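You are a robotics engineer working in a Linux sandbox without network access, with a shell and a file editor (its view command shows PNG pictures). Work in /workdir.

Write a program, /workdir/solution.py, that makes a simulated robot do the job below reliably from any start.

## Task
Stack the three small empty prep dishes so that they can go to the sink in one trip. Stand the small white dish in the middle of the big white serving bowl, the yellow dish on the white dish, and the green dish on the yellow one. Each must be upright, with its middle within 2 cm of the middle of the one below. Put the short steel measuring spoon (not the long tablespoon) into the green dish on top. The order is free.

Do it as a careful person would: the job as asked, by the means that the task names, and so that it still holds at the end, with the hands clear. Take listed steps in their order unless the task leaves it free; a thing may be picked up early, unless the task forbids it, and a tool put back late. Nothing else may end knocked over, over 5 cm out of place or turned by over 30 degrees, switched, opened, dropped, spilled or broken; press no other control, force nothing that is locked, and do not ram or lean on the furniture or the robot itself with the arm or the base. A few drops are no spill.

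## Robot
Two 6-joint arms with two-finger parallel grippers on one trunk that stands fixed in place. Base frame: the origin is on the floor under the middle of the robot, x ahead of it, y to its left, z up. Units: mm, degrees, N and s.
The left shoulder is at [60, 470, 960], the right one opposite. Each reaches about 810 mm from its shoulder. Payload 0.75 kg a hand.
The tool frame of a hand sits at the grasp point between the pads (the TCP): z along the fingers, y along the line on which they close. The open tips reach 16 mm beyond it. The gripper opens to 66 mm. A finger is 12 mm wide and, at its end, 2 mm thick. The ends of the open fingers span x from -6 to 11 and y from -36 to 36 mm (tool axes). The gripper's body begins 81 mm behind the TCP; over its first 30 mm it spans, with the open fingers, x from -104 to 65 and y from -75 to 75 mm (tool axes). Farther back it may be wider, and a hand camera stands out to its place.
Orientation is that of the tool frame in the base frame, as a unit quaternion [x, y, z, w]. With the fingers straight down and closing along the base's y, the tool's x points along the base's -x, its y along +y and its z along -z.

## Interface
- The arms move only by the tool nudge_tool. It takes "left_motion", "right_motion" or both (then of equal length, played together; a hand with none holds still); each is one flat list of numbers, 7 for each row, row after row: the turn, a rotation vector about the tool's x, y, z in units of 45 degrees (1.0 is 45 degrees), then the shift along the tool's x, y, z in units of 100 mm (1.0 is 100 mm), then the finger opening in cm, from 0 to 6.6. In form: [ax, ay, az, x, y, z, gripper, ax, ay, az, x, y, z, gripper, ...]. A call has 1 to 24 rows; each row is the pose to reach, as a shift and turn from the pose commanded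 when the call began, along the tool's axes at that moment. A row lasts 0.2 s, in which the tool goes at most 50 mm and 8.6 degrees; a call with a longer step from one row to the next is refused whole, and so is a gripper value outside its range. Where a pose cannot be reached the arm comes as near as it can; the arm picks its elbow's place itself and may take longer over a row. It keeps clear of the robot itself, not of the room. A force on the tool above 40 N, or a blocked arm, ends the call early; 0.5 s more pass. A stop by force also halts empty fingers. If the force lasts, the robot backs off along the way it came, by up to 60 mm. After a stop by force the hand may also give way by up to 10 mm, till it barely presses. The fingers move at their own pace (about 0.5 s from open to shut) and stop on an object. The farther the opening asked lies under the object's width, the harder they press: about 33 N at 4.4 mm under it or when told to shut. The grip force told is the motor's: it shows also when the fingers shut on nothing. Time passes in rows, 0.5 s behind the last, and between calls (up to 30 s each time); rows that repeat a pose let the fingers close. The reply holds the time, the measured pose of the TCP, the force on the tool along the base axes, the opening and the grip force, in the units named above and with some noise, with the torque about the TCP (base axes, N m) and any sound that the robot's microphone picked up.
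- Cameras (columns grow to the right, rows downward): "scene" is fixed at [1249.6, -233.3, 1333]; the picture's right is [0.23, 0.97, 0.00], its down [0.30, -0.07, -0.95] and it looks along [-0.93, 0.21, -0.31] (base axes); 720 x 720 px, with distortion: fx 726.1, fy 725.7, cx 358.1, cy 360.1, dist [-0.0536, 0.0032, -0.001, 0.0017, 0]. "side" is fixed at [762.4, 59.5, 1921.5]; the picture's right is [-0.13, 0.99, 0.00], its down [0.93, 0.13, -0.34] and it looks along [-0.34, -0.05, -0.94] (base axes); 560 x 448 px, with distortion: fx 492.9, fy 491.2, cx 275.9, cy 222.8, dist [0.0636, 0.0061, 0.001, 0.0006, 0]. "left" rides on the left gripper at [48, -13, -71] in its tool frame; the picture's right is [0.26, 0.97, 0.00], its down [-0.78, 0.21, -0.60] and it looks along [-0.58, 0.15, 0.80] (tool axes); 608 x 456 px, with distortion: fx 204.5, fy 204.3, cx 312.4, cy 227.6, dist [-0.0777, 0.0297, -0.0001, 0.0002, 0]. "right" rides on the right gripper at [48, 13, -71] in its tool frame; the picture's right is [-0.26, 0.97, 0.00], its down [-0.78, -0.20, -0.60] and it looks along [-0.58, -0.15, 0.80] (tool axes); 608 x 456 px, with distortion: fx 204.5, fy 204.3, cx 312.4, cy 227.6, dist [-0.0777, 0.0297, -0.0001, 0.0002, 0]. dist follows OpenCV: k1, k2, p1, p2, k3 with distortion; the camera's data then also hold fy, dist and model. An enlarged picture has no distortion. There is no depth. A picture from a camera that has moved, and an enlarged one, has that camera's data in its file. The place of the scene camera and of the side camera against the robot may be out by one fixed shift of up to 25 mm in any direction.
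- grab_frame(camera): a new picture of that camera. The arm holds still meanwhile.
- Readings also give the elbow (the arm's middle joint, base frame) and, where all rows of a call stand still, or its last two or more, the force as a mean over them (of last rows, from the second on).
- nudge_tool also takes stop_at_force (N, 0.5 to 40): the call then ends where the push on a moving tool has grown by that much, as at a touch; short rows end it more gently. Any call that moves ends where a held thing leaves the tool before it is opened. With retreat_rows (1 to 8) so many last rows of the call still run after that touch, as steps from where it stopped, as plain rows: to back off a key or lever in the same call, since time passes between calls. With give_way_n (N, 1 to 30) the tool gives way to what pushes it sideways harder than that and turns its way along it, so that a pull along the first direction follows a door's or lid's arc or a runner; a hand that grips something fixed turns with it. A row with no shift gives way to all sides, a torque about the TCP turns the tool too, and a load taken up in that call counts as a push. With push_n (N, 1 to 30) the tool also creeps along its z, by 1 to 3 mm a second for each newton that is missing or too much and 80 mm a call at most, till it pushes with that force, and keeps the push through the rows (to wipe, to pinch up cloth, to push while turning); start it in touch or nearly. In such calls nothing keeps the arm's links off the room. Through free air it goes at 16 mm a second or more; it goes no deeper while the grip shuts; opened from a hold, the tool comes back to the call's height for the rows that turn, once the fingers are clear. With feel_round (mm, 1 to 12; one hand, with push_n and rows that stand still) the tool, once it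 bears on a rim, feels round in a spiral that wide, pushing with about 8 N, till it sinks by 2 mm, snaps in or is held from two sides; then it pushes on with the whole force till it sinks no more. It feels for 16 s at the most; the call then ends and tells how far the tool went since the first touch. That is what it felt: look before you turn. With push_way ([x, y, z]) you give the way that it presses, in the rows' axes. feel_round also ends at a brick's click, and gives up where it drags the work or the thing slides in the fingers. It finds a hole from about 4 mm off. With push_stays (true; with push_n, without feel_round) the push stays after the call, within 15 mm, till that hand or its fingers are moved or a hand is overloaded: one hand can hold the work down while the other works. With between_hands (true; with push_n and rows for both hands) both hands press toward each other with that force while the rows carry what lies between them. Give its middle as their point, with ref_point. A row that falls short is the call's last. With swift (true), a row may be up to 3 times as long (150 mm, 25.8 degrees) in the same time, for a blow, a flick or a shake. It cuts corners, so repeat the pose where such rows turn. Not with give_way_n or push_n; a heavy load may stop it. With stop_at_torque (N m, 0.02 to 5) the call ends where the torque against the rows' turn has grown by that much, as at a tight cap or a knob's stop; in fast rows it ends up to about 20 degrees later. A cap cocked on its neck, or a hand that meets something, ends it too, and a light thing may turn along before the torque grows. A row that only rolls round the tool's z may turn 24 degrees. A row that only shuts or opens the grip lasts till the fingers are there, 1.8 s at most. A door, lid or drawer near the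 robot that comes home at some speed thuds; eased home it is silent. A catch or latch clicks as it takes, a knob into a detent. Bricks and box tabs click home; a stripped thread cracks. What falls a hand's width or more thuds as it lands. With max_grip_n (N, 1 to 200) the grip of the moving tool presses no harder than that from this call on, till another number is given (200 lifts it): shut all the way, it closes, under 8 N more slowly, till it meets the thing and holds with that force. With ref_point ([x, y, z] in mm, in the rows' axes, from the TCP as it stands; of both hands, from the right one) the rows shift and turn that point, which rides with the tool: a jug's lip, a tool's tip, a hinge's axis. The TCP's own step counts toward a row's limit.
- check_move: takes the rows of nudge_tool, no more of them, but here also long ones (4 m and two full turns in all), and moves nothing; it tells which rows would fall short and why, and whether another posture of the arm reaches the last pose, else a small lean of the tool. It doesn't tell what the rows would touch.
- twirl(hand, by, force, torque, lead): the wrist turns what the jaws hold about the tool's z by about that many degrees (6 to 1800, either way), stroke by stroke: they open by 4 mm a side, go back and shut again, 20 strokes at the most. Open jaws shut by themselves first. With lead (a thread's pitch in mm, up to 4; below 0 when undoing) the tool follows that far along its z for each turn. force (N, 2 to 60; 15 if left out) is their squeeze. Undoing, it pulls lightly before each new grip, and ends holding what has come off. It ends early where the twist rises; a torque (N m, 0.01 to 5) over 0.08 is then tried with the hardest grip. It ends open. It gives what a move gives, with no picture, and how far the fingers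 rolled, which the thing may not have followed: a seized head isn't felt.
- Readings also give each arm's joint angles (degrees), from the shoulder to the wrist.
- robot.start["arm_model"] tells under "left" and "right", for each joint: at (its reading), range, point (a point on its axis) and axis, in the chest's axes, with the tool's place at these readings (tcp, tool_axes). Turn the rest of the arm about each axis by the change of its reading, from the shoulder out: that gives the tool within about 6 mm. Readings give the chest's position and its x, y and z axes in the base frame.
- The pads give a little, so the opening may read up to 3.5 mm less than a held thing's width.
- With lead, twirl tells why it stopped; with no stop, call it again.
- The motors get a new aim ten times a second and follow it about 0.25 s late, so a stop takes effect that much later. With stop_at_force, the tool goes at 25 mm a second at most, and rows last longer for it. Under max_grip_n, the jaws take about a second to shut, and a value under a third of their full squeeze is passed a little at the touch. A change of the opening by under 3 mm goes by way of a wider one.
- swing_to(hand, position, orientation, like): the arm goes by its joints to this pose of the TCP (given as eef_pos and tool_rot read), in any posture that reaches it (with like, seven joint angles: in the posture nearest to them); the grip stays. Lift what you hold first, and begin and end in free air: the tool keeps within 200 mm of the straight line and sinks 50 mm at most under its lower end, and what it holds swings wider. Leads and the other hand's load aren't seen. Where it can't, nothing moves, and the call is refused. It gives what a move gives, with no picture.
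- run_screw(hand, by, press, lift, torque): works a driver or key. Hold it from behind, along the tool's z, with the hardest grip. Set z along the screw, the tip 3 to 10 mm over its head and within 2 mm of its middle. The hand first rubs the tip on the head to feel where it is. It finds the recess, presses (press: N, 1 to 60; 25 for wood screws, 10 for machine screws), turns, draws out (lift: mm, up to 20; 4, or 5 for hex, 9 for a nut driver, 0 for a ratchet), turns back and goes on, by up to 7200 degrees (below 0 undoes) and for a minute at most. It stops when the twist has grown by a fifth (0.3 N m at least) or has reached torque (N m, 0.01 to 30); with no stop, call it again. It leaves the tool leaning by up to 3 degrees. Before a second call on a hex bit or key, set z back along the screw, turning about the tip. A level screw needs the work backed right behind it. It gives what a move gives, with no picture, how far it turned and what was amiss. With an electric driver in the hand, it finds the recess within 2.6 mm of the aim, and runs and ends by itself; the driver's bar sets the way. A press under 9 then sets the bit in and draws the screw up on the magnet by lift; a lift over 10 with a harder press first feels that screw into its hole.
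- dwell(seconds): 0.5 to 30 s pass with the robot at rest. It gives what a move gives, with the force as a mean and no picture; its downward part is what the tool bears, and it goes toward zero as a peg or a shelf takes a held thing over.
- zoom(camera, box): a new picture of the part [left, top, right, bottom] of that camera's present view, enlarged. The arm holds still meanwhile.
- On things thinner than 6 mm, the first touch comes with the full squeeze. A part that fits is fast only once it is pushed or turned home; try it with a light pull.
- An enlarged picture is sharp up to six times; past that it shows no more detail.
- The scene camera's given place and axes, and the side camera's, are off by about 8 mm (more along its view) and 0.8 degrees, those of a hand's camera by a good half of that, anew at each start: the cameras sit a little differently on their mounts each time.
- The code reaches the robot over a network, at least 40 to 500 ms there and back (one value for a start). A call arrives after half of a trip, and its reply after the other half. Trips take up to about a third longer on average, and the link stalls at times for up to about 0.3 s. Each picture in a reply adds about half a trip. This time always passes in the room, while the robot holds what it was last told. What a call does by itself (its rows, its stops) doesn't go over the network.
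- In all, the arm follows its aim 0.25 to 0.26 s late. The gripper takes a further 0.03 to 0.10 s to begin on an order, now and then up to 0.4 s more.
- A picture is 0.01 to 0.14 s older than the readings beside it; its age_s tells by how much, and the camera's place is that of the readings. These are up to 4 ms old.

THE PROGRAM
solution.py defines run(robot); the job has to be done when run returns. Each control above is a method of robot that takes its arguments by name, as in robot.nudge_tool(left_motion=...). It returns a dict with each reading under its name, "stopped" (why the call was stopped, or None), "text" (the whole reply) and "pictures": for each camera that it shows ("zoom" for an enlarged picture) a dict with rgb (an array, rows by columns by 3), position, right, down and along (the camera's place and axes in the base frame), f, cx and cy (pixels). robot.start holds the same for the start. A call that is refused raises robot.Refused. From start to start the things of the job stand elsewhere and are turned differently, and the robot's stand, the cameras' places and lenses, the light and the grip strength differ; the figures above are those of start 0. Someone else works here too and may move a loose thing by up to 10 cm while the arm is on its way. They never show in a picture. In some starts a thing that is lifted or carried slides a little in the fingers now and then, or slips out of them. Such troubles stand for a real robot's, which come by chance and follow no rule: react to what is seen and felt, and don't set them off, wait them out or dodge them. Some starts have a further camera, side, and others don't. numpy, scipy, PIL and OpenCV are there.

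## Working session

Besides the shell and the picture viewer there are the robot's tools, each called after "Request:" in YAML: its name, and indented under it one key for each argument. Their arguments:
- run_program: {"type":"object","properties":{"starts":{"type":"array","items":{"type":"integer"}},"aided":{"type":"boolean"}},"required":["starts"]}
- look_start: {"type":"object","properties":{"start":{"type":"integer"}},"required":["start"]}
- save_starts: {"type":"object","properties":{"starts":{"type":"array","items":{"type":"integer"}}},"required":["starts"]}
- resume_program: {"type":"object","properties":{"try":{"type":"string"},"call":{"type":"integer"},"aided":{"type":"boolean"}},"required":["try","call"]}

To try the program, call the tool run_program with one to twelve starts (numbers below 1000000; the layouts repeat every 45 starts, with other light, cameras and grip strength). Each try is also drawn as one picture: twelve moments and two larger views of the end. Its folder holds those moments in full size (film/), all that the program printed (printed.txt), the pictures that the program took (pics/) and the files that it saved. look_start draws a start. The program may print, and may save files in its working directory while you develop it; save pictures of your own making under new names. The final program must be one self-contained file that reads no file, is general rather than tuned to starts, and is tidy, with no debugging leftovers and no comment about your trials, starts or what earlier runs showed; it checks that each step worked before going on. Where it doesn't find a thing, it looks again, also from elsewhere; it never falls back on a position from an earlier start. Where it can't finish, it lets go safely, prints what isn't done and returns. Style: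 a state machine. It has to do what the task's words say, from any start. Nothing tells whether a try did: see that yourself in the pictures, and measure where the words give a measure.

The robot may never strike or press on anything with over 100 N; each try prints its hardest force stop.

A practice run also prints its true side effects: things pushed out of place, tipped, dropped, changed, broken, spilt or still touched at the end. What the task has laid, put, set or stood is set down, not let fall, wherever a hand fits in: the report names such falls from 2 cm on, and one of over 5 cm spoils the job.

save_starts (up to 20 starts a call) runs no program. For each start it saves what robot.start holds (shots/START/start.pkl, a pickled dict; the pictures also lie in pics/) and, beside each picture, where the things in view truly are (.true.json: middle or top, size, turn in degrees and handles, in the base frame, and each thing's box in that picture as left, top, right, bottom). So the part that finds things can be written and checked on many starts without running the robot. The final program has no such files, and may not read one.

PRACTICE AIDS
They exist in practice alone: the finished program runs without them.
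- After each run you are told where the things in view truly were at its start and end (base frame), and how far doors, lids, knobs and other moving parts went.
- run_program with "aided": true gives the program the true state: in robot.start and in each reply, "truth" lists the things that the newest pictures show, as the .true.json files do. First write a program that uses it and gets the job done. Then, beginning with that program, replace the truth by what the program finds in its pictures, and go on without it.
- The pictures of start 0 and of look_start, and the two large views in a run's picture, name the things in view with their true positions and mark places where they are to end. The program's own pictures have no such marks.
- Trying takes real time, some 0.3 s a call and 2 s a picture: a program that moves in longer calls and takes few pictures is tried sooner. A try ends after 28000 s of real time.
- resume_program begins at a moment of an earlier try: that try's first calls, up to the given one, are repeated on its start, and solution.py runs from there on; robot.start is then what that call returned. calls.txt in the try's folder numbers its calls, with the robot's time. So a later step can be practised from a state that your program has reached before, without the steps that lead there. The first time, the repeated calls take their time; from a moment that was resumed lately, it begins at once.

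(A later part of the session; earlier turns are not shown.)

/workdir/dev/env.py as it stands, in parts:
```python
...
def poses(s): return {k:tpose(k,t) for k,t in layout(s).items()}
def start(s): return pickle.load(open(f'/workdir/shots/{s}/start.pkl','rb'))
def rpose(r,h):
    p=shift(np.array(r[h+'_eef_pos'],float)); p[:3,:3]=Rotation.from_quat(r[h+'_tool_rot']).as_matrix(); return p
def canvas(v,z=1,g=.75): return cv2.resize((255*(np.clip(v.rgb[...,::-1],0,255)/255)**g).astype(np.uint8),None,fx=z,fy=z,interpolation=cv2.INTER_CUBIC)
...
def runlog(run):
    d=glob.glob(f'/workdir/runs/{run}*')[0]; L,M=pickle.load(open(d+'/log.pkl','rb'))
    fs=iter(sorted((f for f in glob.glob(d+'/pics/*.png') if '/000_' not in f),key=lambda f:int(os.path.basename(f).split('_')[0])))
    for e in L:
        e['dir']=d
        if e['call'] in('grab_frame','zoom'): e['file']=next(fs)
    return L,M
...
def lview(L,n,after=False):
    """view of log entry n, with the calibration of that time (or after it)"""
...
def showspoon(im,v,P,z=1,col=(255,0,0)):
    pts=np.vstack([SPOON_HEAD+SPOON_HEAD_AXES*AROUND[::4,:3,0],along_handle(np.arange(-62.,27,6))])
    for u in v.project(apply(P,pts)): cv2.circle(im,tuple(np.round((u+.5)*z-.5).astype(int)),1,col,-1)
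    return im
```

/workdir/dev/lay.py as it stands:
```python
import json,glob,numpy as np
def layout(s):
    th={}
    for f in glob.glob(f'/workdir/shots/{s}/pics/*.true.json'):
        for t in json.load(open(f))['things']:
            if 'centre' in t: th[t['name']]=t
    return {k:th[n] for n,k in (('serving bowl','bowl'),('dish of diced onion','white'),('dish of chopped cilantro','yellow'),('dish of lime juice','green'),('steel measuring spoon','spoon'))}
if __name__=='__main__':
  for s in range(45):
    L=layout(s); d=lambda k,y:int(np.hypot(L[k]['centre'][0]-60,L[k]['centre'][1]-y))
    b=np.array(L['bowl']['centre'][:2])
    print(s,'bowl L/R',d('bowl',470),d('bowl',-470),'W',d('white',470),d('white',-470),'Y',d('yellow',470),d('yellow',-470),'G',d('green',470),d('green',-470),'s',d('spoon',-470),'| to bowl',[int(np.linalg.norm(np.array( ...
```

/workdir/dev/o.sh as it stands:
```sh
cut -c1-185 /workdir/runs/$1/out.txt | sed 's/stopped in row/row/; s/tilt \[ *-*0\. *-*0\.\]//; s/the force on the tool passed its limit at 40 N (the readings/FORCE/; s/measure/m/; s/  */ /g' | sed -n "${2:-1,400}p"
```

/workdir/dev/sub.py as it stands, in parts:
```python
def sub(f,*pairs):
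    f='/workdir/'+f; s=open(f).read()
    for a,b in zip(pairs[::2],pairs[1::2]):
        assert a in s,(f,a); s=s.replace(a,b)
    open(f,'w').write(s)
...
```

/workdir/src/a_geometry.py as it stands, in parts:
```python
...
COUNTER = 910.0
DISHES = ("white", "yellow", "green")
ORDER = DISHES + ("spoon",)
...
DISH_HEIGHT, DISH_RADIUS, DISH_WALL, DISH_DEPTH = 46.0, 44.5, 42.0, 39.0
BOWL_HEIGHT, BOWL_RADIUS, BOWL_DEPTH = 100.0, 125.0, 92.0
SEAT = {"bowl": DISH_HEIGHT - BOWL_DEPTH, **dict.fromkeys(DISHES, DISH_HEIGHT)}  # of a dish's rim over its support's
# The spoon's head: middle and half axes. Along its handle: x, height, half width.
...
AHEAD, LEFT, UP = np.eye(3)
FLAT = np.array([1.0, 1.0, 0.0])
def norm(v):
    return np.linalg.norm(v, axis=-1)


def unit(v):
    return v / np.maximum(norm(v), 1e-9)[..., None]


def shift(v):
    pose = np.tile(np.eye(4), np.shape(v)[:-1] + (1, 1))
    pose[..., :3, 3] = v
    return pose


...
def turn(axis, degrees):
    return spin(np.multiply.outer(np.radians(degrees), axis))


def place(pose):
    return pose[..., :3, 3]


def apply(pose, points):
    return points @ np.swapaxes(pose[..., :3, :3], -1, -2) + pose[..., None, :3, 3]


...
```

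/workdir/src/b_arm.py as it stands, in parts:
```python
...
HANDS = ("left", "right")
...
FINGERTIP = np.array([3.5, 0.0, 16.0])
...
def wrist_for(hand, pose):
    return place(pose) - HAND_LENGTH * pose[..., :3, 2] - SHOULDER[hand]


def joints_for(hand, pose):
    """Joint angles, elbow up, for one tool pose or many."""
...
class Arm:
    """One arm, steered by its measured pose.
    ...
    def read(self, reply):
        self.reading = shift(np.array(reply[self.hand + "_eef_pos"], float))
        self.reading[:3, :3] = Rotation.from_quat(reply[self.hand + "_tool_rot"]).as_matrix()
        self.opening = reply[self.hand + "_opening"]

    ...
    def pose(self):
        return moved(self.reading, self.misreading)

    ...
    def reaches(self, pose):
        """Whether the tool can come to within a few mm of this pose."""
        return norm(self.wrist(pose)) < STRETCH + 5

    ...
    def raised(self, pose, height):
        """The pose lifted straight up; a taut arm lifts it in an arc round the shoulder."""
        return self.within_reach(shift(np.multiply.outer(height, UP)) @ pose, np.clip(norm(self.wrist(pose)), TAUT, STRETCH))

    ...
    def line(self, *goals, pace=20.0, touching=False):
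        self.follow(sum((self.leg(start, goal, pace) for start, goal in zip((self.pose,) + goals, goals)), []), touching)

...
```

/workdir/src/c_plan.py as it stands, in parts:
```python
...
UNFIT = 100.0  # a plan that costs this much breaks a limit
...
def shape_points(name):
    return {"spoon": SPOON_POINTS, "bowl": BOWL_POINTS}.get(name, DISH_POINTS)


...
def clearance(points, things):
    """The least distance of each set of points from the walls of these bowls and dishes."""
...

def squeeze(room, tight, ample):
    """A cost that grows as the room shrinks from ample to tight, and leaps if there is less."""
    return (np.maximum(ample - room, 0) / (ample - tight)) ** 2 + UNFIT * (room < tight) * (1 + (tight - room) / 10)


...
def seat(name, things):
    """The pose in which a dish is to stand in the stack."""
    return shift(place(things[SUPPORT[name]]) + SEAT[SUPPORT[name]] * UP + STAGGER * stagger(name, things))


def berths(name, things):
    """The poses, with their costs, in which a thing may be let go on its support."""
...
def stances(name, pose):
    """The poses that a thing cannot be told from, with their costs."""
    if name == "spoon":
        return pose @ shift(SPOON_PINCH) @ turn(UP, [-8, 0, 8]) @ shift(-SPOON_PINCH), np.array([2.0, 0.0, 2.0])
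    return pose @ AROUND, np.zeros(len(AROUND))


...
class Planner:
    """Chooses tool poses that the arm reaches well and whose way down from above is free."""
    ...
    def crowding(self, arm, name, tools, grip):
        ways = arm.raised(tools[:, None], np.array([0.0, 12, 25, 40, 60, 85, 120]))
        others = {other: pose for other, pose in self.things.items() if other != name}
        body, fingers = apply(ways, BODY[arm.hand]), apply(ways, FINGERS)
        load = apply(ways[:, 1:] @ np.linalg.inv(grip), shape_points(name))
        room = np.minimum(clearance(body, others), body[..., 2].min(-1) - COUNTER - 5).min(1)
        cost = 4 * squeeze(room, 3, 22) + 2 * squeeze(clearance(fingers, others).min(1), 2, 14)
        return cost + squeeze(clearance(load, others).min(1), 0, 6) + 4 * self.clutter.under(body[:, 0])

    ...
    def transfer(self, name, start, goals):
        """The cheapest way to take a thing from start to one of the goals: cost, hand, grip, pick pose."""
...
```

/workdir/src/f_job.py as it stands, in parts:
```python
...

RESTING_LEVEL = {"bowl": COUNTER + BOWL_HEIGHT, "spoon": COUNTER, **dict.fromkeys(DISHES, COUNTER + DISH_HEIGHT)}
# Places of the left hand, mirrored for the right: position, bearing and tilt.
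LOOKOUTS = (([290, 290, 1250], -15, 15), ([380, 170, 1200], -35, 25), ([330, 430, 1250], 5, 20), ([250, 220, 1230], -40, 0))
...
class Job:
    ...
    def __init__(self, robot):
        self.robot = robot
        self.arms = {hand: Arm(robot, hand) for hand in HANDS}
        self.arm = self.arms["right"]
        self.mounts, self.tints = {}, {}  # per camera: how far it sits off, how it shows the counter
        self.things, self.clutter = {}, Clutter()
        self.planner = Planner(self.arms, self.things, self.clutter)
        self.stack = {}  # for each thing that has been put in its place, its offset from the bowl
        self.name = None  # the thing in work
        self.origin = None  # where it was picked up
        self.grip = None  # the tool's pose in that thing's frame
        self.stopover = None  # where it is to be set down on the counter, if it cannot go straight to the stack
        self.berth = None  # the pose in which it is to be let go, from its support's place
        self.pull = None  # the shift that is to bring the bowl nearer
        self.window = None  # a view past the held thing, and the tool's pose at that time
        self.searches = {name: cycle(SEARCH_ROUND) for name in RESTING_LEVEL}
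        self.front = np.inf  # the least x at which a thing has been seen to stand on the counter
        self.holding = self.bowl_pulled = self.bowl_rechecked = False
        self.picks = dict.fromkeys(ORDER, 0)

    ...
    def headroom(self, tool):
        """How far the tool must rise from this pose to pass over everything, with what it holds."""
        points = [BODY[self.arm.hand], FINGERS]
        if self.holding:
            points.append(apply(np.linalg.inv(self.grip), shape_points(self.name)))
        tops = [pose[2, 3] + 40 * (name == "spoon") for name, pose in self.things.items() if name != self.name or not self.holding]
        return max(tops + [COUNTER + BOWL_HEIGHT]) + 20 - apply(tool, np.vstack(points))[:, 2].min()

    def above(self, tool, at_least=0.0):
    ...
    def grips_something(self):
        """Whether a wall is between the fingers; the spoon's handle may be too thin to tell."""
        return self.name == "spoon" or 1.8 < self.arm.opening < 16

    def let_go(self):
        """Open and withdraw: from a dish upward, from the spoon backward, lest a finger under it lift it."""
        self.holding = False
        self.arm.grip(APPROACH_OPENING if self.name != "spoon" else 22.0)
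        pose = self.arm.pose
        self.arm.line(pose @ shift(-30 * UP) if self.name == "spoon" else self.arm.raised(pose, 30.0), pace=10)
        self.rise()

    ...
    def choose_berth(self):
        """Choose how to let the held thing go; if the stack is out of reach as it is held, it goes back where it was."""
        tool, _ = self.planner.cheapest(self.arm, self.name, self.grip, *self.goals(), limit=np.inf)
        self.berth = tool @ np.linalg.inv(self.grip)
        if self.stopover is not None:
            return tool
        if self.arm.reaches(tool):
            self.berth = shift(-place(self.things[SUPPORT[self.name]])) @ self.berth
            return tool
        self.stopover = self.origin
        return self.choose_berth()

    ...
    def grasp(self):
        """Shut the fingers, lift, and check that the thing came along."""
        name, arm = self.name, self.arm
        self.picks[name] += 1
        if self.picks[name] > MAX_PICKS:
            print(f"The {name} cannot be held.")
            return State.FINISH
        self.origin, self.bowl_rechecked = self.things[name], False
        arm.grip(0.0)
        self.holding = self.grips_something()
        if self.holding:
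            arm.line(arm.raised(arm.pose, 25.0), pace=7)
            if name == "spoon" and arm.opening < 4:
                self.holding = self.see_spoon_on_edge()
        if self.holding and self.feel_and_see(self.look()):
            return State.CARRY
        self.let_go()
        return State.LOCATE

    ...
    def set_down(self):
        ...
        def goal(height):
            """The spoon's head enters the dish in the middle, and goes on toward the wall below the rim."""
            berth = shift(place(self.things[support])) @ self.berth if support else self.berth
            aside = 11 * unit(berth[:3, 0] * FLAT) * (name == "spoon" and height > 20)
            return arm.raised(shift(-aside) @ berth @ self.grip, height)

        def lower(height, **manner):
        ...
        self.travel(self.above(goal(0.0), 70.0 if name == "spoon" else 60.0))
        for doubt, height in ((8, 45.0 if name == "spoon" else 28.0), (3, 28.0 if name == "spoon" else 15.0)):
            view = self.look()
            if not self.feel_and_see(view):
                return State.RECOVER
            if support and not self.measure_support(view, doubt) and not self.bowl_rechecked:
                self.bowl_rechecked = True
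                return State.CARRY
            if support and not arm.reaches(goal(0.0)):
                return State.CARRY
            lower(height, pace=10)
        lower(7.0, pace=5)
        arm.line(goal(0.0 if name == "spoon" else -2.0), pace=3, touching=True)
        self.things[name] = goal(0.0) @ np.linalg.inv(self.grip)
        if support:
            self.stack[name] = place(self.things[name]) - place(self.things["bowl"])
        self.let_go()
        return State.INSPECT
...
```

```bash
cd /workdir; sh dev/o.sh 016_start116 | tail -32 | cut -c1-160; echo; sh dev/o.sh 016_start122 | grep -n "" | sed -n '/LOCATE spoon/,$p' | head -24 | cut -c1-160; sh dev/o.sh 016_start122 | tail -8
```

```text
115 t210 SET_DOWN green right -> INSPECT open 29.5 [514.0, 37.0, 1033.0] tilt 0
117 refind bowl q0.95 s0.80 err [-1.9 -5.1 0.7] [-7.3 -4.8 -3.3]
117 m green q0.61 s0.55 err [-2.8 -6.4 0.4] [-7.3 -4.8 -3.3]
117 t213 INSPECT spoon right -> LOCATE open 65.7 [554.0, -192.0, 919.0] tilt 0
120 find spoon q0.71 s0.71 err [-3.3 -0.8 0. ] tilt (-168, 0, -167.0, 0) [-7.3 -4.8 -3.3]
120 t217 LOCATE spoon right -> PLAN open 65.7 [554.0, -192.0, 919.0] tilt 0
120 t217 PLAN spoon right -> APPROACH open 65.7 [554.0, -192.0, 919.0] tilt 0 tilt 20 tip [-28.4 -0. 1.7] stop None
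123 m spoon q0.61 s0.61 err [0.3 3. 0. ] tilt (-167, 0, -167.0, 0) [-7.3 -4.8 -3.3]
125 m spoon q0.54 s0.54 err [-2.4 1.2 0. ] tilt (-166, 0, -167.0, 0) [-7.3 -4.8 -3.3]
127 TEXT row 3 (right hand): the force on the tool changed by as much as was asked; the [576.0, -185.6, 943.0] [-18.4, -10.0, -6.5] []
127 t228 APPROACH spoon right -> GRASP open 29.5 [554.0, -192.0, 919.0] tilt 0
134 t239 GRASP spoon right -> LOCATE open 22.0 [553.0, -190.0, 919.0] tilt 0
137 find spoon q0.74 s0.74 err [-1.3 -0.3 0. ] tilt (-166, 0, -165.0, 0) [-7.3 -4.8 -3.3]
137 t242 LOCATE spoon right -> PLAN open 65.9 [553.0, -190.0, 919.0] tilt 0
137 t242 PLAN spoon right -> APPROACH open 65.9 [553.0, -190.0, 919.0] tilt 0 tilt 20 tip [-28.4 -0. 1.7] stop None
140 m spoon q0.61 s0.61 err [1. 2.6 0. ] tilt (-166, 0, -165.0, 0) [-7.3 -4.8 -3.3]
142 m spoon q0.55 s0.55 err [0.2 2.8 0. ] tilt (-168, 0, -165.0, 0) [-7.3 -4.8 -3.3]
144 TEXT row 2 (right hand): the force on the tool changed by as much as was asked; the [574.7, -183.4, 943.7] [-3.4, -2.7, -3.1] []
145 TEXT row 3 (right hand): the force on the tool changed by as much as was asked; the [574.8, -183.6, 941.9] [-17.3, -8.6, -6.6] []
145 t255 APPROACH spoon right -> GRASP open 30.0 [553.0, -190.0, 919.0] tilt 0
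148 held True open 7.8 tip [-28.4 -0. 1.7] tilt 20 err [-3.4 -0.8 7.2] [-0.1 -0.2] 0
148 t258 GRASP spoon right -> CARRY open 7.8 [548.0, -191.0, 943.0] tilt 0
150 TEXT row 18 (right hand): the held thing left the tool; the commanded pose is now th [418.5, -79.0, 1157.9] [-11.2, -10.9, -9.3] []
153 t269 RECOVER spoon right -> INSPECT open 22.0 [403.0, -86.0, 919.0] tilt 0
155 refind bowl q0.95 s0.81 err [-0.5 -3.9 0.4] [-9.3 -4.3 -3.8]
155 m green q0.62 s0.56 err [-2. -5.8 0.3] [-9.3 -4.3 -3.8]
155 t273 INSPECT spoon right -> LOCATE open 65.9 [403.0, -86.0, 919.0] tilt 0
159 find spoon MISS 
162 find spoon q0.69 s0.69 err [13.3 -3.8 0. ] tilt (55, 0, 53.0, 0) [-9.3 -4.3 -3.8]
162 t283 LOCATE spoon right -> PLAN open 65.9 [403.0, -86.0, 919.0] tilt 0
162 t283 PLAN spoon right -> FINISH open 65.9 [403.0, -86.0, 919.0] tilt 0
164 t295 FINISH spoon right -> None open 65.9 [403.0, -86.0, 919.0] tilt 0

88:133 t330 LOCATE spoon right -> PLAN open 65.9 [353.0, -488.0, 919.0] tilt 0
89:133 t330 PLAN spoon right -> APPROACH open 65.9 [353.0, -488.0, 919.0] tilt 0 tilt 0 tip [-27. -0. 0.] stop None
90:136 m spoon q0.74 s0.74 err [-1.3 3.3 0. ] tilt (-173, 0, -174.0, 0) [-2.6 -0.9 0. ]
91:138 m spoon q0.58 s0.58 err [-1.3 4.3 0. ] tilt (-174, 0, -174.0, 0) [-2.6 -0.9 0. ]
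92:140 TEXT row 10 (right hand): the force on the tool changed by as much as was asked; the [383.2, -480.3, 925.7] [0.8, -0.9, 0.4] []
93:140 t347 APPROACH spoon right -> GRASP open 30.0 [353.0, -488.0, 919.0] tilt 0
94:143 held True open 8.1 tip [-27. -0. 0.] tilt 0 err [ 0.7 2.7 -5.1] [ 0.9 -0.1] 3
95:143 t350 GRASP spoon right -> CARRY open 8.1 [351.0, -486.0, 948.0] tilt 3
96:146 held True open 1.0 tip [-27. -0. 0.] tilt 0 err [-24.9 -2. 13.1] [-30.7 -16.8] 107
97:146 refind bowl q0.96 s0.75 err [-2.5 1.3 -0.1] [-1.5 -0.9 -0.3]
98:146 t359 CARRY spoon right -> SET_DOWN open 1.0 [422.0, -200.0, 1124.0] tilt 107
99:148 held True open 1.0 tip [-27. -0. 0.] tilt 0 err [-24.3 -2.3 15.5] [-30.1 -17.3] 106
100:148 support green True change [1.3 1.7 1.3] rel [ 23.1 4. -14.3]
101:150 held True open 1.0 tip [-27. -0. 0.] tilt 0 err [-24.1 -2.9 15.1] [-30.4 -17.8] 106
102:150 support green True change [ 0.2 -0.1 0. ] rel [ 23.1 4.5 -13.8]
103:156 t376 SET_DOWN spoon right -> INSPECT open 22.0 [510.0, -118.0, 964.0] tilt 130
104:158 refind bowl q0.95 s0.78 err [-1. 1.5 0.6] [-2.7 -0.7 -0.3]
105:158 m green q0.73 s0.66 err [-2.3 -0.7 1.3] [-2.7 -0.7 -0.3]
106:160 refind bowl q0.96 s0.80 err [1.5 0.1 0.8] [-3.7 -0.7 -0.4]
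107:160 m green q0.65 s0.59 err [ 0.7 -1.9 0.3] [-3.7 -0.7 -0.4]
108:162 refind bowl q0.94 s0.78 err [-0.9 2.8 -0.9] [-2.5 -0.8 -0.6]
109:162 m green q0.80 s0.73 err [-3.1 1.6 0.6] [-2.5 -0.8 -0.6]
110:162 t394 INSPECT spoon right -> INSPECT open 65.9 [510.0, -118.0, 964.0] tilt 130
111:164 refind bowl q0.95 s0.79 err [0. 1.5 0.6] [-3.2 -0.7 -0.5]
176 find spoon MISS 
179 find spoon MISS 
184 find spoon MISS 
189 find spoon MISS 
195 find spoon MISS 
200 find spoon MISS 
200 t479 LOCATE spoon left -> FINISH open 65.9 [510.0, -118.0, 964.0] tilt 130
202 t486 FINISH spoon left -> None open 65.9 [510.0, -118.0, 964.0] tilt 130
```

View /workdir/runs/016_start122/film.png

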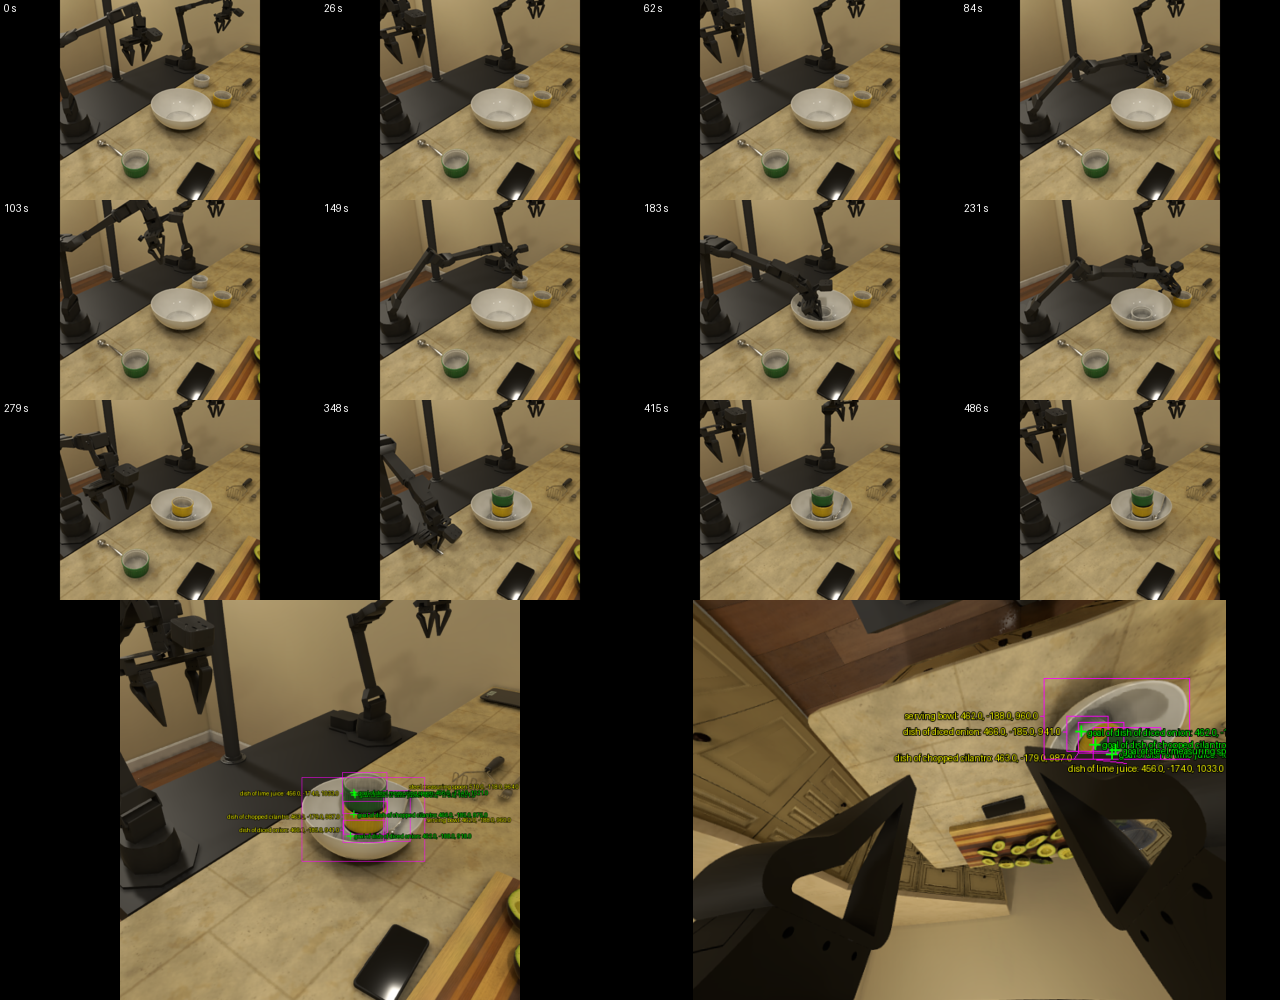

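```bash
cd /workdir; export OMP_NUM_THREADS=1; cat > dev/slips.py <<'E'
exec(open('/workdir/dev/env.py').read())
for d in sorted(glob.glob('/workdir/runs/0[01]*')):
    if os.path.basename(d)<(sys.argv[1] if len(sys.argv)>1 else '008') or not os.path.exists(d+'/log.pkl'): continue
    try: L,M=pickle.load(open(d+'/log.pkl','rb'))
    except Exception as e: continue
    for i,e in enumerate(L):
        if 'left the tool' in (e['r'].get('stopped') or ''):
            k=e['name']; h=e['hand']; p=np.array(e['r'][h+'_eef_pos']); nx=next((x for x in L[i+1:] if x['state'] in('LOCATE',)),L[-1]); T=nx['T']
            b=np.array(T['bowl']['centre']) if 'bowl' in T else 0*p
            print(os.path.basename(d),e['state'],k,'tcp',p,'bowl d %.0f'%norm((p-b)*FLAT),'lands',T.get(k,{}).get('centre'),'tilt',T.get(k,{}).get('tilt'),'d %.0f'%norm((np.array(T.get(k,{}).get('centre',b))-b)*FLAT))
E
python dev/slips.py; echo; for r in runs/01[2-6]_*; do echo -n "$(basename $r): "; awk '/PLAN spoon/{f=1} f&&/held/{printf "%s ",$5}' $r/out.txt; echo; done
```

```text
009_start1 CARRY white tcp [ 333.6  279.7 1056.7] bowl d 316 lands [330.0, 269.0, 933.0] tilt 0 d 308
009_start1 RECOVER yellow tcp [460.4 266.  981.6] bowl d 279 lands [440.0, 227.0, 933.0] tilt 0 d 240
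014_start8 CARRY yellow tcp [ 540.8  185.5 1093.3] bowl d 247 lands [550.0, 155.0, 933.0] tilt 0 d 228
015_start91 CARRY white tcp [ 331.4  285.7 1090.6] bowl d 323 lands [336.0, 319.0, 933.0] tilt 0 d 352
015_start91 CARRY white tcp [ 431.5  388.4 1084.2] bowl d 402 lands [455.0, 412.0, 933.0] tilt 0 d 425
015_start91 CARRY green tcp [ 518.9 -293.  1054.6] bowl d 287 lands [501.0, -260.0, 933.0] tilt 0 d 251
016_start100 CARRY yellow tcp [ 714.   198.6 1046.9] bowl d 327 lands [726.0, 162.0, 933.0] tilt 0 d 309
016_start108 CARRY green tcp [ 538.4  -80.7 1096.4] bowl d 124 lands [644.0, -178.0, 933.0] tilt 0 d 257
016_start112 CARRY yellow tcp [ 615.9  246.2 1089.5] bowl d 243 lands [634.0, 251.0, 933.0] tilt 0 d 253
016_start116 CARRY spoon tcp [ 418.5  -79.  1157.9] bowl d 150 lands [403.0, -86.0, 919.0] tilt 0 d 165
016_start122 CARRY white tcp [ 373.6  117.7 1039.4] bowl d 318 lands [352.0, 157.0, 933.0] tilt 0 d 362

012_start46: 
012_start47: 
012_start48: 
012_start49: 
012_start52: 
012_start53: 
012_start54: 
012_start56: 
012_start57: 
012_start58: 
012_start61: 
012_start62: 
013_start112: 7.8 7.8 7.8 
013_start90: 8.1 7.6 7.6 
013_start91: 
013_start97: 
014_start24: 
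014_start34: 
014_start36: 
014_start8: 
015_start100: 
015_start108: 9.4 9.0 1.2 1.2 
015_start112: 9.0 9.0 9.0 9.0 
015_start91: 6.9 6.9 6.9 6.9 
015_start96: 7.8 7.8 7.8 7.8 
015_start97: 
016_start100: 7.7 7.7 7.7 7.7 
016_start108: 9.2 9.2 9.2 9.2 
016_start112: 9.0 9.0 8.7 9.0 
016_start116: 7.8 row 
016_start122: 8.1 1.0 1.0 1.0 
016_start97: 8.8 8.8 8.8 8.8 
```

```bash
cd /workdir; export OMP_NUM_THREADS=1; cat > /tmp/t.py <<'E'
exec(open('/workdir/dev/env.py').read())
ims=[]
for run,ns in (('016_start122',(143,146,148,150)),('016_start97',None),('016_start112',None)):
    L,M=runlog(run)
    if ns is None: ns=[e['n'] for e in L if e['name']=='spoon' and e['holding'] and e['call']=='grab_frame'][-4:]
    row=[]
    for n in ns:
        v=lview(L,n); e=L[n-1]; P=v.tool@np.linalg.inv(e['grip'])
        im=showspoon(canvas(v,2),v,P,2); row.append(cv2.resize(im[200:800,250:1000],(450,360),interpolation=cv2.INTER_AREA))
    ims.append(np.hstack(row))
cv2.imwrite('/tmp/a.png',np.vstack(ims))
E
python /tmp/t.py
```

```text
(no output)
```

View /tmp/a.png

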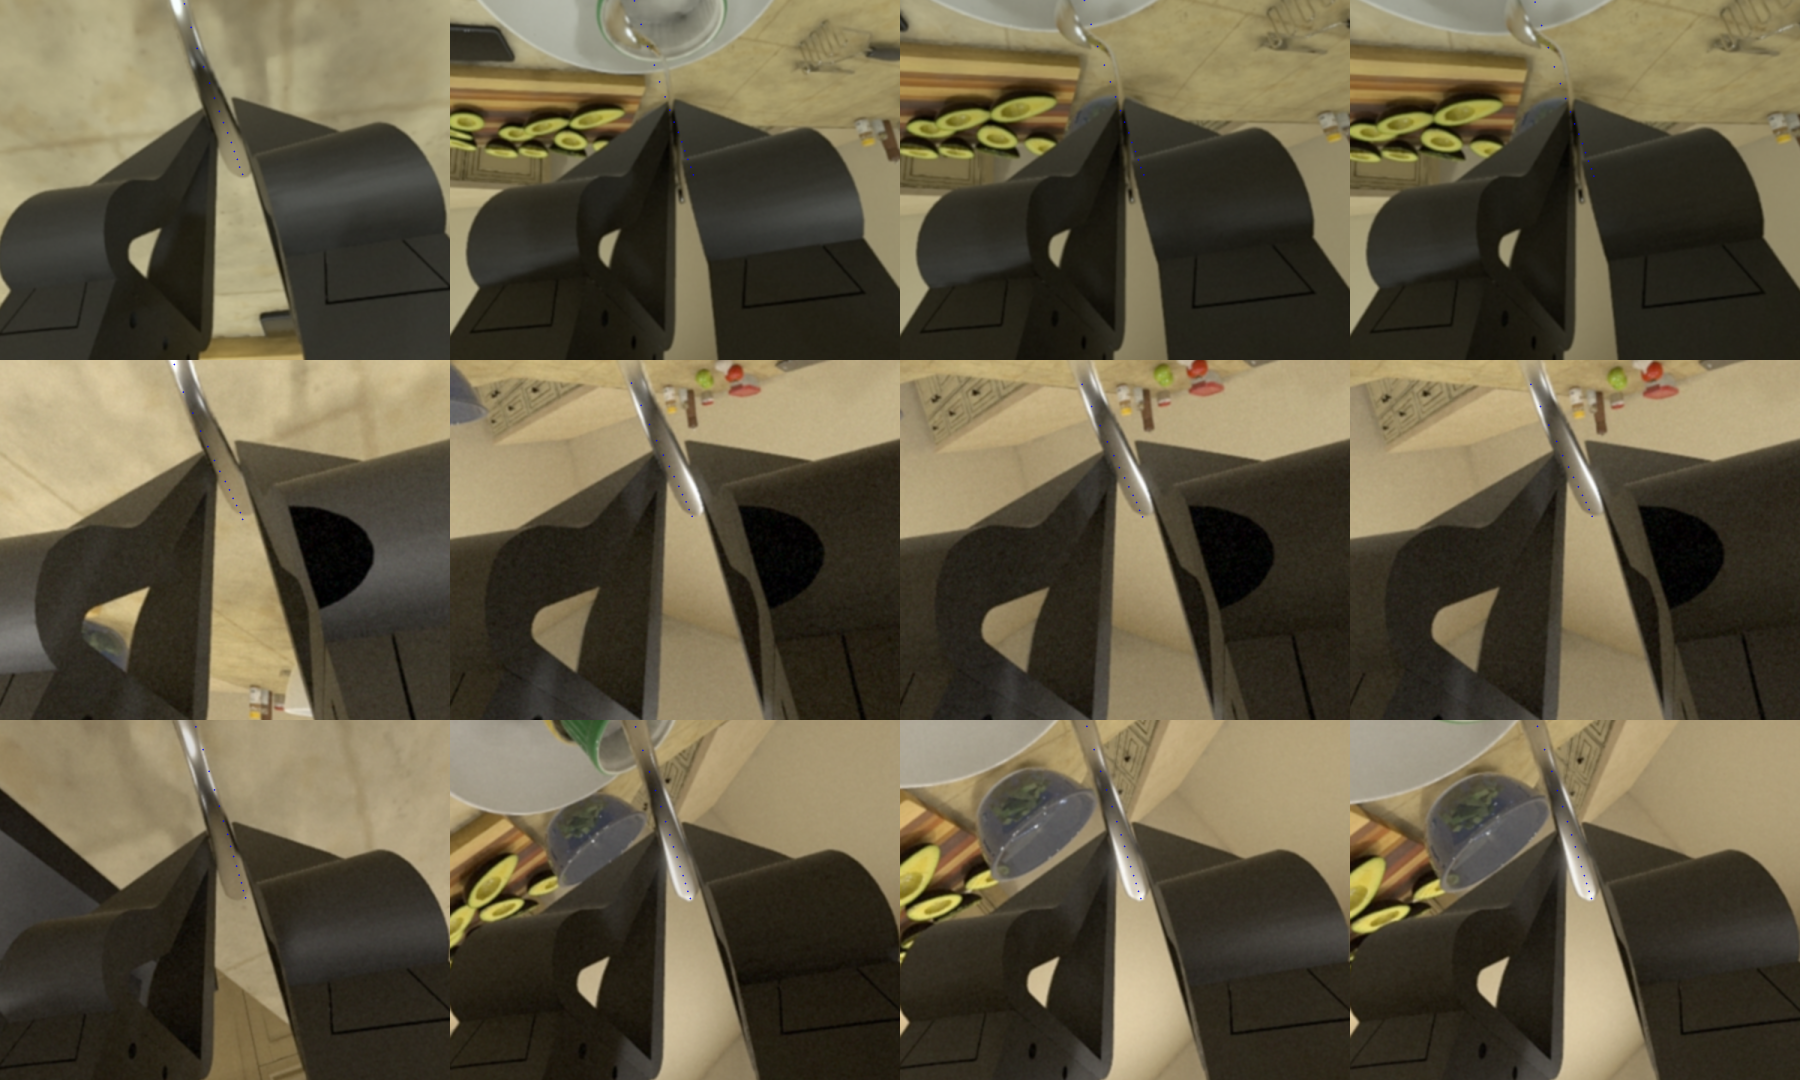

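```bash
cd /workdir; export OMP_NUM_THREADS=1; cat > /tmp/e.py <<'E'
exec(open('/workdir/dev/sub.py').read())
sub('src/f_job.py',
'''        self.grip = None  # the tool's pose in that thing's frame
''','''        self.grip = None  # the tool's pose in that thing's frame
        self.pinch = None  # the opening of the fingers when it was lifted
''',
'''            points.append(apply(np.linalg.inv(self.grip), shape_points(self.name)))
''','''            points.append(apply(np.linalg.inv(self.grip), shape_points(self.name)))
        if self.holding and self.spoon_turned():
            points.append(FINGERTIP - 90 * tool[2:3, :3])
''',
'''    def let_go(self):''','''    def spoon_turned(self):
        """Whether the spoon has rolled over in the fingers, after which its head may hang anywhere."""
        return self.name == "spoon" and abs(self.arm.opening - self.pinch) > 2.5

    def let_go(self):''',
'''        """Choose how to let the held thing go; if the stack is out of reach as it is held, it goes back where it was."""''',
'''        """Choose how to let the held thing go; if it cannot be stacked as it is held, it goes back where it was."""''',
'''        if self.arm.reaches(tool):''','''        if self.arm.reaches(tool) and not self.spoon_turned():''',
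'''        self.holding = self.grips_something()
        if self.holding:
            arm.line(arm.raised(arm.pose, 25.0), pace=7)
            if name == "spoon" and arm.opening < 4:
''','''        self.holding, self.pinch = self.grips_something(), arm.opening
        if self.holding:
            way_out = shift(clear_of_bowl(name, self.origin, self.things["bowl"]))
            arm.line(*way_out @ arm.raised(arm.pose, np.array([6.0, 25.0])), pace=7)
            if name == "spoon" and arm.opening < 4 and not self.spoon_turned():
''',
'''            """The spoon's head enters the dish in the middle, and goes on toward the wall below the rim."""
            berth = shift(place(self.things[support])) @ self.berth if support else self.berth
            aside = 11 * unit(berth[:3, 0] * FLAT) * (name == "spoon" and height > 20)
            return arm.raised(shift(-aside) @ berth @ self.grip, height)
''','''            """The spoon's head enters a dish in the middle and goes on toward the wall; on the counter it trails."""
            berth = shift(place(self.things[support])) @ self.berth if support else self.berth
            forward = (-11 * (height > 20) if support else height / 2) * (name == "spoon")
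            return arm.raised(shift(forward * unit(berth[:3, 0] * FLAT)) @ berth @ self.grip, height)
''',
'''            if support and not arm.reaches(goal(0.0)):
''','''            if support and (self.spoon_turned() or not arm.reaches(goal(0.0))):
''')
sub('src/c_plan.py','''def squeeze(room''','''def clear_of_bowl(name, pose, bowl):
    """The level shift that brings a thing beside the bowl out from under its flare."""
    away = (place(pose) - place(bowl)) * FLAT
    overlap = BOWL_RADIUS + 10 - norm((apply(pose, shape_points(name)) - place(bowl)) * FLAT).min()
    return unit(away) * max(overlap, 0) * (norm(away) > 105 and pose[2, 3] < RESTING_LEVEL[name] + 20)


def squeeze(room''',
'''        load = apply(ways[:, 1:] @ np.linalg.inv(grip), shape_points(name))
''','''        load = ways @ np.linalg.inv(grip)
        load = apply(load[:, 1:], shape_points(name)) + clear_of_bowl(name, load[0, 0], self.things["bowl"])
''')
sub('src/f_job.py','''RESTING_LEVEL = {"bowl": COUNTER + BOWL_HEIGHT, "spoon": COUNTER, **dict.fromkeys(DISHES, COUNTER + DISH_HEIGHT)}
''','')
sub('src/a_geometry.py','''SEAT = {''','''RESTING_LEVEL = {"bowl": COUNTER + BOWL_HEIGHT, "spoon": COUNTER, **dict.fromkeys(DISHES, COUNTER + DISH_HEIGHT)}
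SEAT = {''')
E
python /tmp/e.py; cat > dev/tnear.py <<'E'
exec(open('/workdir/dev/env.py').read())
class R: start=start(0)
arms={h:Arm(R,h) for h in HANDS}
class C: under=staticmethod(lambda p:0)
rng=np.random.default_rng(0); name=sys.argv[1]; res=[]
for i in range(int(sys.argv[2])):
    s=rng.integers(45); T=poses(s)
    if s in(6,7,10,18,22,26): T['bowl']=shift([-40,0,0])@T['bowl']
    for k in ORDER[:ORDER.index(name)]: T[k]=seat(k,T)
    while True:
        r=rng.uniform(110,220); b=rng.uniform(-170,-60) if name in('spoon','green') else rng.uniform(50,170); h=rng.uniform(0,360)
        P=shift(place(T['bowl'])*FLAT+RESTING_LEVEL[name]*UP+r*turn(UP,b)[:3,0])@turn(UP,h)
        if clearance(apply(P,shape_points(name)),{k:v for k,v in T.items() if k!=name})>1 and P[0,3]>270: break
    home=T[name]; T[name]=P; pl=Planner(arms,T,C)
    c=pl.transfer(name,P,berths(name,T))[0]; c2=0
    if c>=UNFIT: c2=min(pl.transfer(name,P,stances(name,home@turn(UP,a)))[0] for a in ((0,120,240) if name=='spoon' else (0,)))
    res.append((r,c<UNFIT,c2<UNFIT))
    if c2>=UNFIT: print(s,'r %.0f bearing %.0f rel heading %.0f'%(r,b,(h-b+180)%360-180),flush=True)
res=np.array(res)
for lo in range(110,220,20):
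    m=(res[:,0]>=lo)&(res[:,0]<lo+20); print(lo,m.sum(),res[m,1].sum(),res[m,2].sum())
E
(python dev/tnear.py spoon 70 > /tmp/o1 &  python dev/tnear.py green 40 > /tmp/o2; wait); cat /tmp/o1 /tmp/o2
```

```text
12 r 110 bearing -76 rel heading 88
18 r 124 bearing -96 rel heading -31
44 r 153 bearing -155 rel heading 55
38 r 144 bearing -117 rel heading 77
11 r 119 bearing -78 rel heading 2
14 r 136 bearing -74 rel heading 95
30 r 127 bearing -120 rel heading 47
44 r 156 bearing -89 rel heading -15
41 r 123 bearing -90 rel heading 64
43 r 136 bearing -82 rel heading 54
11 r 114 bearing -89 rel heading -49
22 r 117 bearing -132 rel heading -73
12 r 142 bearing -106 rel heading -55
18 r 151 bearing -109 rel heading -37
1 r 126 bearing -125 rel heading 93
38 r 115 bearing -80 rel heading -131
38 r 117 bearing -128 rel heading -77
0 r 140 bearing -75 rel heading 32
33 r 130 bearing -73 rel heading 6
17 r 131 bearing -112 rel heading -59
3 r 120 bearing -127 rel heading 81
7 r 161 bearing -114 rel heading 38
18 r 110 bearing -88 rel heading 35
13 r 157 bearing -123 rel heading -26
110 12 0.0 0.0
130 9 2.0 2.0
150 17 12.0 12.0
170 10 10.0 10.0
190 14 14.0 14.0
210 8 8.0 8.0
12 r 110 bearing -76 rel heading 88
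41 r 112 bearing -87 rel heading -89
110 4 2.0 2.0
130 2 2.0 2.0
150 9 9.0 9.0
170 11 10.0 11.0
190 8 8.0 8.0
210 6 6.0 6.0
```

```bash
cd /workdir; export OMP_NUM_THREADS=1; sh dev/o.sh 016_start112 | grep -n -B3 -A3 -E "FORCE|RECOVER" | cut -c1-170 | head -70; sh dev/o.sh 016_start100 | grep -B3 -A2 -E "FORCE" | cut -c1-170
cat > /tmp/t.py <<'E'
exec(open('/workdir/dev/env.py').read())
for run in ('016_start112','016_start100','016_start116'):
    L,M=runlog(run); print(run)
    for i,e in enumerate(L):
        r=e['r']; h=e['hand']
        if ('40 N' in (r.get('stopped') or '')) or 'out of reach' in r.get('text','') or (run[-3:]=='116' and e['n'] in(126,127,128,129,143,144,145,146)):
            P=rpose(r,h); pr=next(x['r'] for x in L[i-1::-1] if h+'_eef_pos' in x['r'])
            print(e['n'],e['state'],place(rpose(pr,h)),'%.0f'%norm(wrist_for(h,rpose(pr,h))),'->',place(P),'wrist %.0f'%norm(wrist_for(h,P)),r[h+'_contact_force'],np.degrees(joints_for(h,P)),e['mis'][h][2],[l[:230] for l in r['text'].split('\n') if 'reach' in l])
E
python /tmp/t.py
```

```text
54-76 held True open 6.1 tip [ 6.1 40.6 -20.1] tilt 34 err [-4.6 -3.2 0.2] [-2.4 -2.5] 3
55-76 t164 GRASP yellow left -> CARRY open 6.1 [603.0, 210.0, 944.0] tilt 3
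56-77 TEXT row 9 (left hand): the held thing left the tool; the commanded pose is now the [615.9, 246.2, 1089.5] [-8.6, 4.2, -5.2] []
57:80 t173 RECOVER yellow left -> INSPECT open 29.9 [634.0, 251.0, 933.0] tilt 0
58-82 refind bowl q0.92 s0.79 err [-4.6 -4.8 0.8] [-9. 1.9 2. ]
59-82 m white q0.63 s0.57 err [-8.1 -2.7 3.6] [-9. 1.9 2. ]
60-82 t177 INSPECT yellow left -> LOCATE open 66.1 [634.0, 251.0, 933.0] tilt 0
--
63-84 t181 PLAN yellow left -> APPROACH open 66.1 [634.0, 251.0, 933.0] tilt 0 tilt 37 tip [ 6.8 42. -18. ] stop None
64-88 m yellow q0.84 s0.72 err [-4.2 -1.7 0.4] [-9.4 1.3 2.3]
65-90 m yellow q0.75 s0.66 err [-3.8 -1.7 -0.3] [-9.1 1.3 2.3]
66:97 t203 RECOVER yellow left -> INSPECT open 29.9 [634.0, 251.0, 933.0] tilt 0
67:101 t209 RECOVER yellow left -> INSPECT open 29.9 [634.0, 251.0, 933.0] tilt 0
68-103 refind bowl q0.92 s0.79 err [-3.8 -5.1 0.4] [-9.7 1.8 1.8]
69-103 m white q0.61 s0.55 err [-7.2 -3. 3.4] [-9.7 1.8 1.8]
70-103 t214 INSPECT yellow left -> LOCATE open 66.1 [634.0, 251.0, 933.0] tilt 0
--
84-124 support white True change [2. 1.5 0.1] rel [ 0.6 -0.2 -0.3]
85-126 held True open 4.6 tip [ 6.8 40.7 -25.1] tilt 26 err [-6.7 -5.5 0.2] [-3. -0.7] 3
86-126 support white True change [ 0.4 -0. 0.2] rel [ 2.1 0.3 -0.5]
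87:132 TEXT row 5 (left hand): FORCE [539.4, 64.6, 1056.8] [-17.5, 17.1, -8.4] []
88:135 t275 RECOVER yellow left -> INSPECT open 30.4 [537.0, 25.0, 987.0] tilt 0
89-137 refind bowl q0.92 s0.79 err [-3.5 -3.8 0.8] [-8.9 2.1 1.8]
90-137 m yellow q0.66 s0.60 err [-5.6 -3.1 0.5] [-8.9 2.1 1.8]
91-137 t280 INSPECT yellow left -> LOCATE open 65.5 [537.0, 25.0, 987.0] tilt 0
80 t160 GRASP yellow left -> CARRY open 5.4 [724.0, 152.0, 947.0] tilt 2
81 TEXT row 8 (left hand): the held thing left the tool; the commanded pose is now the [714.0, 198.6, 1046.9] [9.0, -4.3, 6.8] []
84 t167 RECOVER yellow left -> INSPECT open 30.1 [726.0, 162.0, 933.0] tilt 0
85 TEXT row 2 (left hand): FORCE [699.3, 206.5, 1096.0] [-13.8, 7.0, -2.7] []
88 t172 RECOVER yellow left -> INSPECT open 30.1 [726.0, 162.0, 933.0] tilt 0
91 refind bowl q0.93 s0.79 err [0.1 2.2 0.4] [-3.5 1.9 -0.3]
016_start112
132 SET_DOWN [ 544.7   61.1 1044.3] 595 -> [ 539.4   64.6 1056.8] wrist 593 [-17.5, 17.1, -8.4] [-42.4  40.1  34.7   7.1  75.5 -17.8] -7.494393146538444 []
016_start100
85 INSPECT [ 704.2  203.9 1076.9] 591 -> [ 699.3  206.5 1096. ] wrist 590 [-13.8, 7.0, -2.7] [-25.8  40.4  37.5  15.7  49.8 -21.6] -3.6209022272137728 []
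016_start116
126 APPROACH [ 556.  -187.   974.9] 546 -> [ 576.6 -184.4  945.3] wrist 554 [-21.4, -11.7, -3.0] [28.8 36.8 58.9  0.5 65.6 15.5] -7.269889870549261 []
127 APPROACH [ 576.6 -184.4  945.3] 554 -> [ 576.  -185.6  943. ] wrist 555 [-18.4, -10.0, -6.5] [28.8 37.1 58.7  0.4 66.2 15.6] -7.269889870549261 []
128 GRASP [ 576.  -185.6  943. ] 555 -> [ 576.2 -185.1  945.6] wrist 556 [-13.1, -7.3, -3.6] [28.8 37.  58.3  0.4 66.5 15.5] -7.269889870549261 []
129 GRASP [ 576.2 -185.1  945.6] 556 -> [ 567.7 -191.   964.8] wrist 557 [3.2, 1.6, -6.0] [28.6 35.  57.9  0.6 70.1 15.5] -7.269889870549261 []
143 APPROACH [ 556.  -187.3  975.3] 546 -> [ 574.7 -183.   946.6] wrist 553 [-9.2, -4.6, 2.0] [29.1 36.3 59.5  0.  65.2 17.4] -7.269889870549261 []
144 APPROACH [ 574.7 -183.   946.6] 553 -> [ 574.7 -183.4  943.7] wrist 553 [-3.4, -2.7, -3.1] [29.2 36.6 59.5 -0.1 65.3 17.6] -7.269889870549261 []
145 APPROACH [ 574.7 -183.4  943.7] 553 -> [ 574.8 -183.6  941.9] wrist 553 [-17.3, -8.6, -6.6] [29.1 36.7 59.8 -0.1 64.9 17.5] -7.269889870549261 []
146 GRASP [ 574.8 -183.6  941.9] 553 -> [ 574.9 -183.3  942.2] wrist 552 [2.9, 1.5, 1.2] [29.2 36.6 59.8 -0.2 64.8 17.6] -7.269889870549261 []
```

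```bash
cd /workdir; export OMP_NUM_THREADS=1; cat > /tmp/t.py <<'E'
exec(open('/workdir/dev/env.py').read())
L,M=runlog('016_start112')
for e in L[87:103]:
    r=e['r']; h=e['hand']
    if h+'_eef_pos' in r: P=rpose(r,h); print(e['n'],e['state'],place(P),'wrist %.0f'%norm(wrist_for(h,P)),r[h+'_contact_force'],np.degrees(joints_for(h,P)),len(e['kw'].get(h+'_motion',[]))//7,r['text'].split('\n')[0][:200])
for m in M:
    if 86<m['n']<104: print(m['n'],place(m['p0']),place(m['want']),place(m['cmd']),m['model'][:3],np.degrees(m['model'][3:]))
E
python /tmp/t.py
```

```text
89 APPROACH [ 641.   290.5 1002.6] wrist 518 [4.6, -0.7, 7.5] [-17.6  25.6  73.7   1.8  40.7  -3.6] 4 time_s: 191.0
91 APPROACH [643.  285.  982.3] wrist 507 [9.4, -5.7, 19.8] [-18.   26.3  77.6   2.1  34.1  -3.7] 5 time_s: 193.6
92 APPROACH [643.  285.2 981.8] wrist 507 [-1.3, -2.7, 22.2] [-18.   26.3  77.6   2.3  34.1  -3.9] 3 time_s: 195.0
93 APPROACH [642.8 285.6 981.3] wrist 507 [3.4, -4.9, 34.3] [-17.8  26.3  77.7   1.6  34.   -2.8] 3 time_s: 196.4
94 RECOVER [642.9 285.9 981.2] wrist 507 [1.9, -5.7, 33.8] [-17.8  26.3  77.7   1.5  34.   -2.7] 2 time_s: 197.6
95 RECOVER [643.1 286.4 981. ] wrist 507 [0.6, -4.5, 34.1] [-17.8  26.3  77.8   1.6  33.9  -2.9] 4 time_s: 199.2
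96 RECOVER [637.1 292.2 980.9] wrist 516 [-17.2, 3.1, 4.9] [-17.5  26.9  74.6   1.7  41.3  -4.1] 5 time_s: 201.0
97 RECOVER [ 643.8  296.3 1001.8] wrist 549 [-22.9, 6.9, -6.0] [-16.8  31.   61.6   0.9  56.2  -3.7] 5 time_s: 202.8
98 INSPECT [ 633.6  300.  1037.2] wrist 563 [-1.2, -0.2, -10.8] [-16.8  30.5  54.9   0.9  66.1  -3.7] 5 time_s: 204.6
99 RECOVER [ 633.7  300.1 1037.7] wrist 563 [0.1, -0.7, -9.5] [-16.8  30.4  54.9   0.9  66.   -3.7] 2 time_s: 205.8
100 RECOVER [ 634.1  300.2 1039.2] wrist 563 [2.9, -0.4, -7.3] [-16.7  30.3  54.8   0.8  65.9  -3.5] 4 time_s: 207.4
101 RECOVER [ 618.7  304.5 1092.8] wrist 567 [-1.0, -0.7, -10.3] [-16.7  26.   52.5   0.6  70.3  -3.4] 6 time_s: 209.4
102 INSPECT [ 428.8  113.6 1203.3] wrist 549 [7.0, -6.3, 1.1] [-45.    8.   61.5   2.6  69.6  -0.6] 19 time_s: 214.0
87 [ 640.2  292.1 1032. ] [ 639.9  290.4 1036.7] [ 640.4  290.4 1025.5] [-0.6  0.7  5. ] [ 0.1 -0.6 -0.1  0.1  1.3  0.4  0.1  0.2  0. ]
89 [ 640.6  291.1 1028.3] [ 640.6  289.9 1002.7] [639.5 289.7 990.5] [-1.4 -0.6  5.9] [-0.1 -0.3 -0.   0.1  1.3  0.4  0.1  0.2  0. ]
91 [641.  290.5 993.5] [641.  289.9 961.7] [638.4 289.5 949.7] [-4.2  2.8 -2.2] [0.1 0.9 0.5 0.1 1.5 0.5 0.1 0.2 0. ]
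92 [643.  285.  973.2] [641.  289.9 961.7] [635.1 294.9 928.8] [-5.1  5.5 -9.3] [0.1 1.6 0.8 0.1 1.7 0.5 0.1 0.3 0.1]
96 [643.1 286.4 971.9] [ 643.1  286.4 1011. ] [ 639.4  286.7 1031.2] [ 1.3 -4.9 21.6] [-0.5 -3.6 -1.5  0.1  1.9  0.7  0.1  0.3  0.1]
97 [637.1 292.2 971.8] [ 637.1  292.2 1060.9] [ 642.6  285.4 1069.8] [-2.6 -9.3 55. ] [-0.9 -7.  -2.2  0.1  0.8  0.8  0.1  0.3  0.1]
101 [ 634.1  300.2 1030.1] [ 618.5  304.9 1069.2] [ 618.3  304.6 1092.4] [-0.3 -0.3 -7.2] [0.3 0.3 0.1 0.1 0.4 0.8 0.1 0.3 0.1]
102 [ 618.7  304.5 1083.7] [ 434.   113.4 1209.1] [ 431.3  114.6 1198.5] [ 4.9 -0.6 -2.2] [-1.1  1.   0.1  0.1  0.4  0.7  0.1  0.3  0.1]
```

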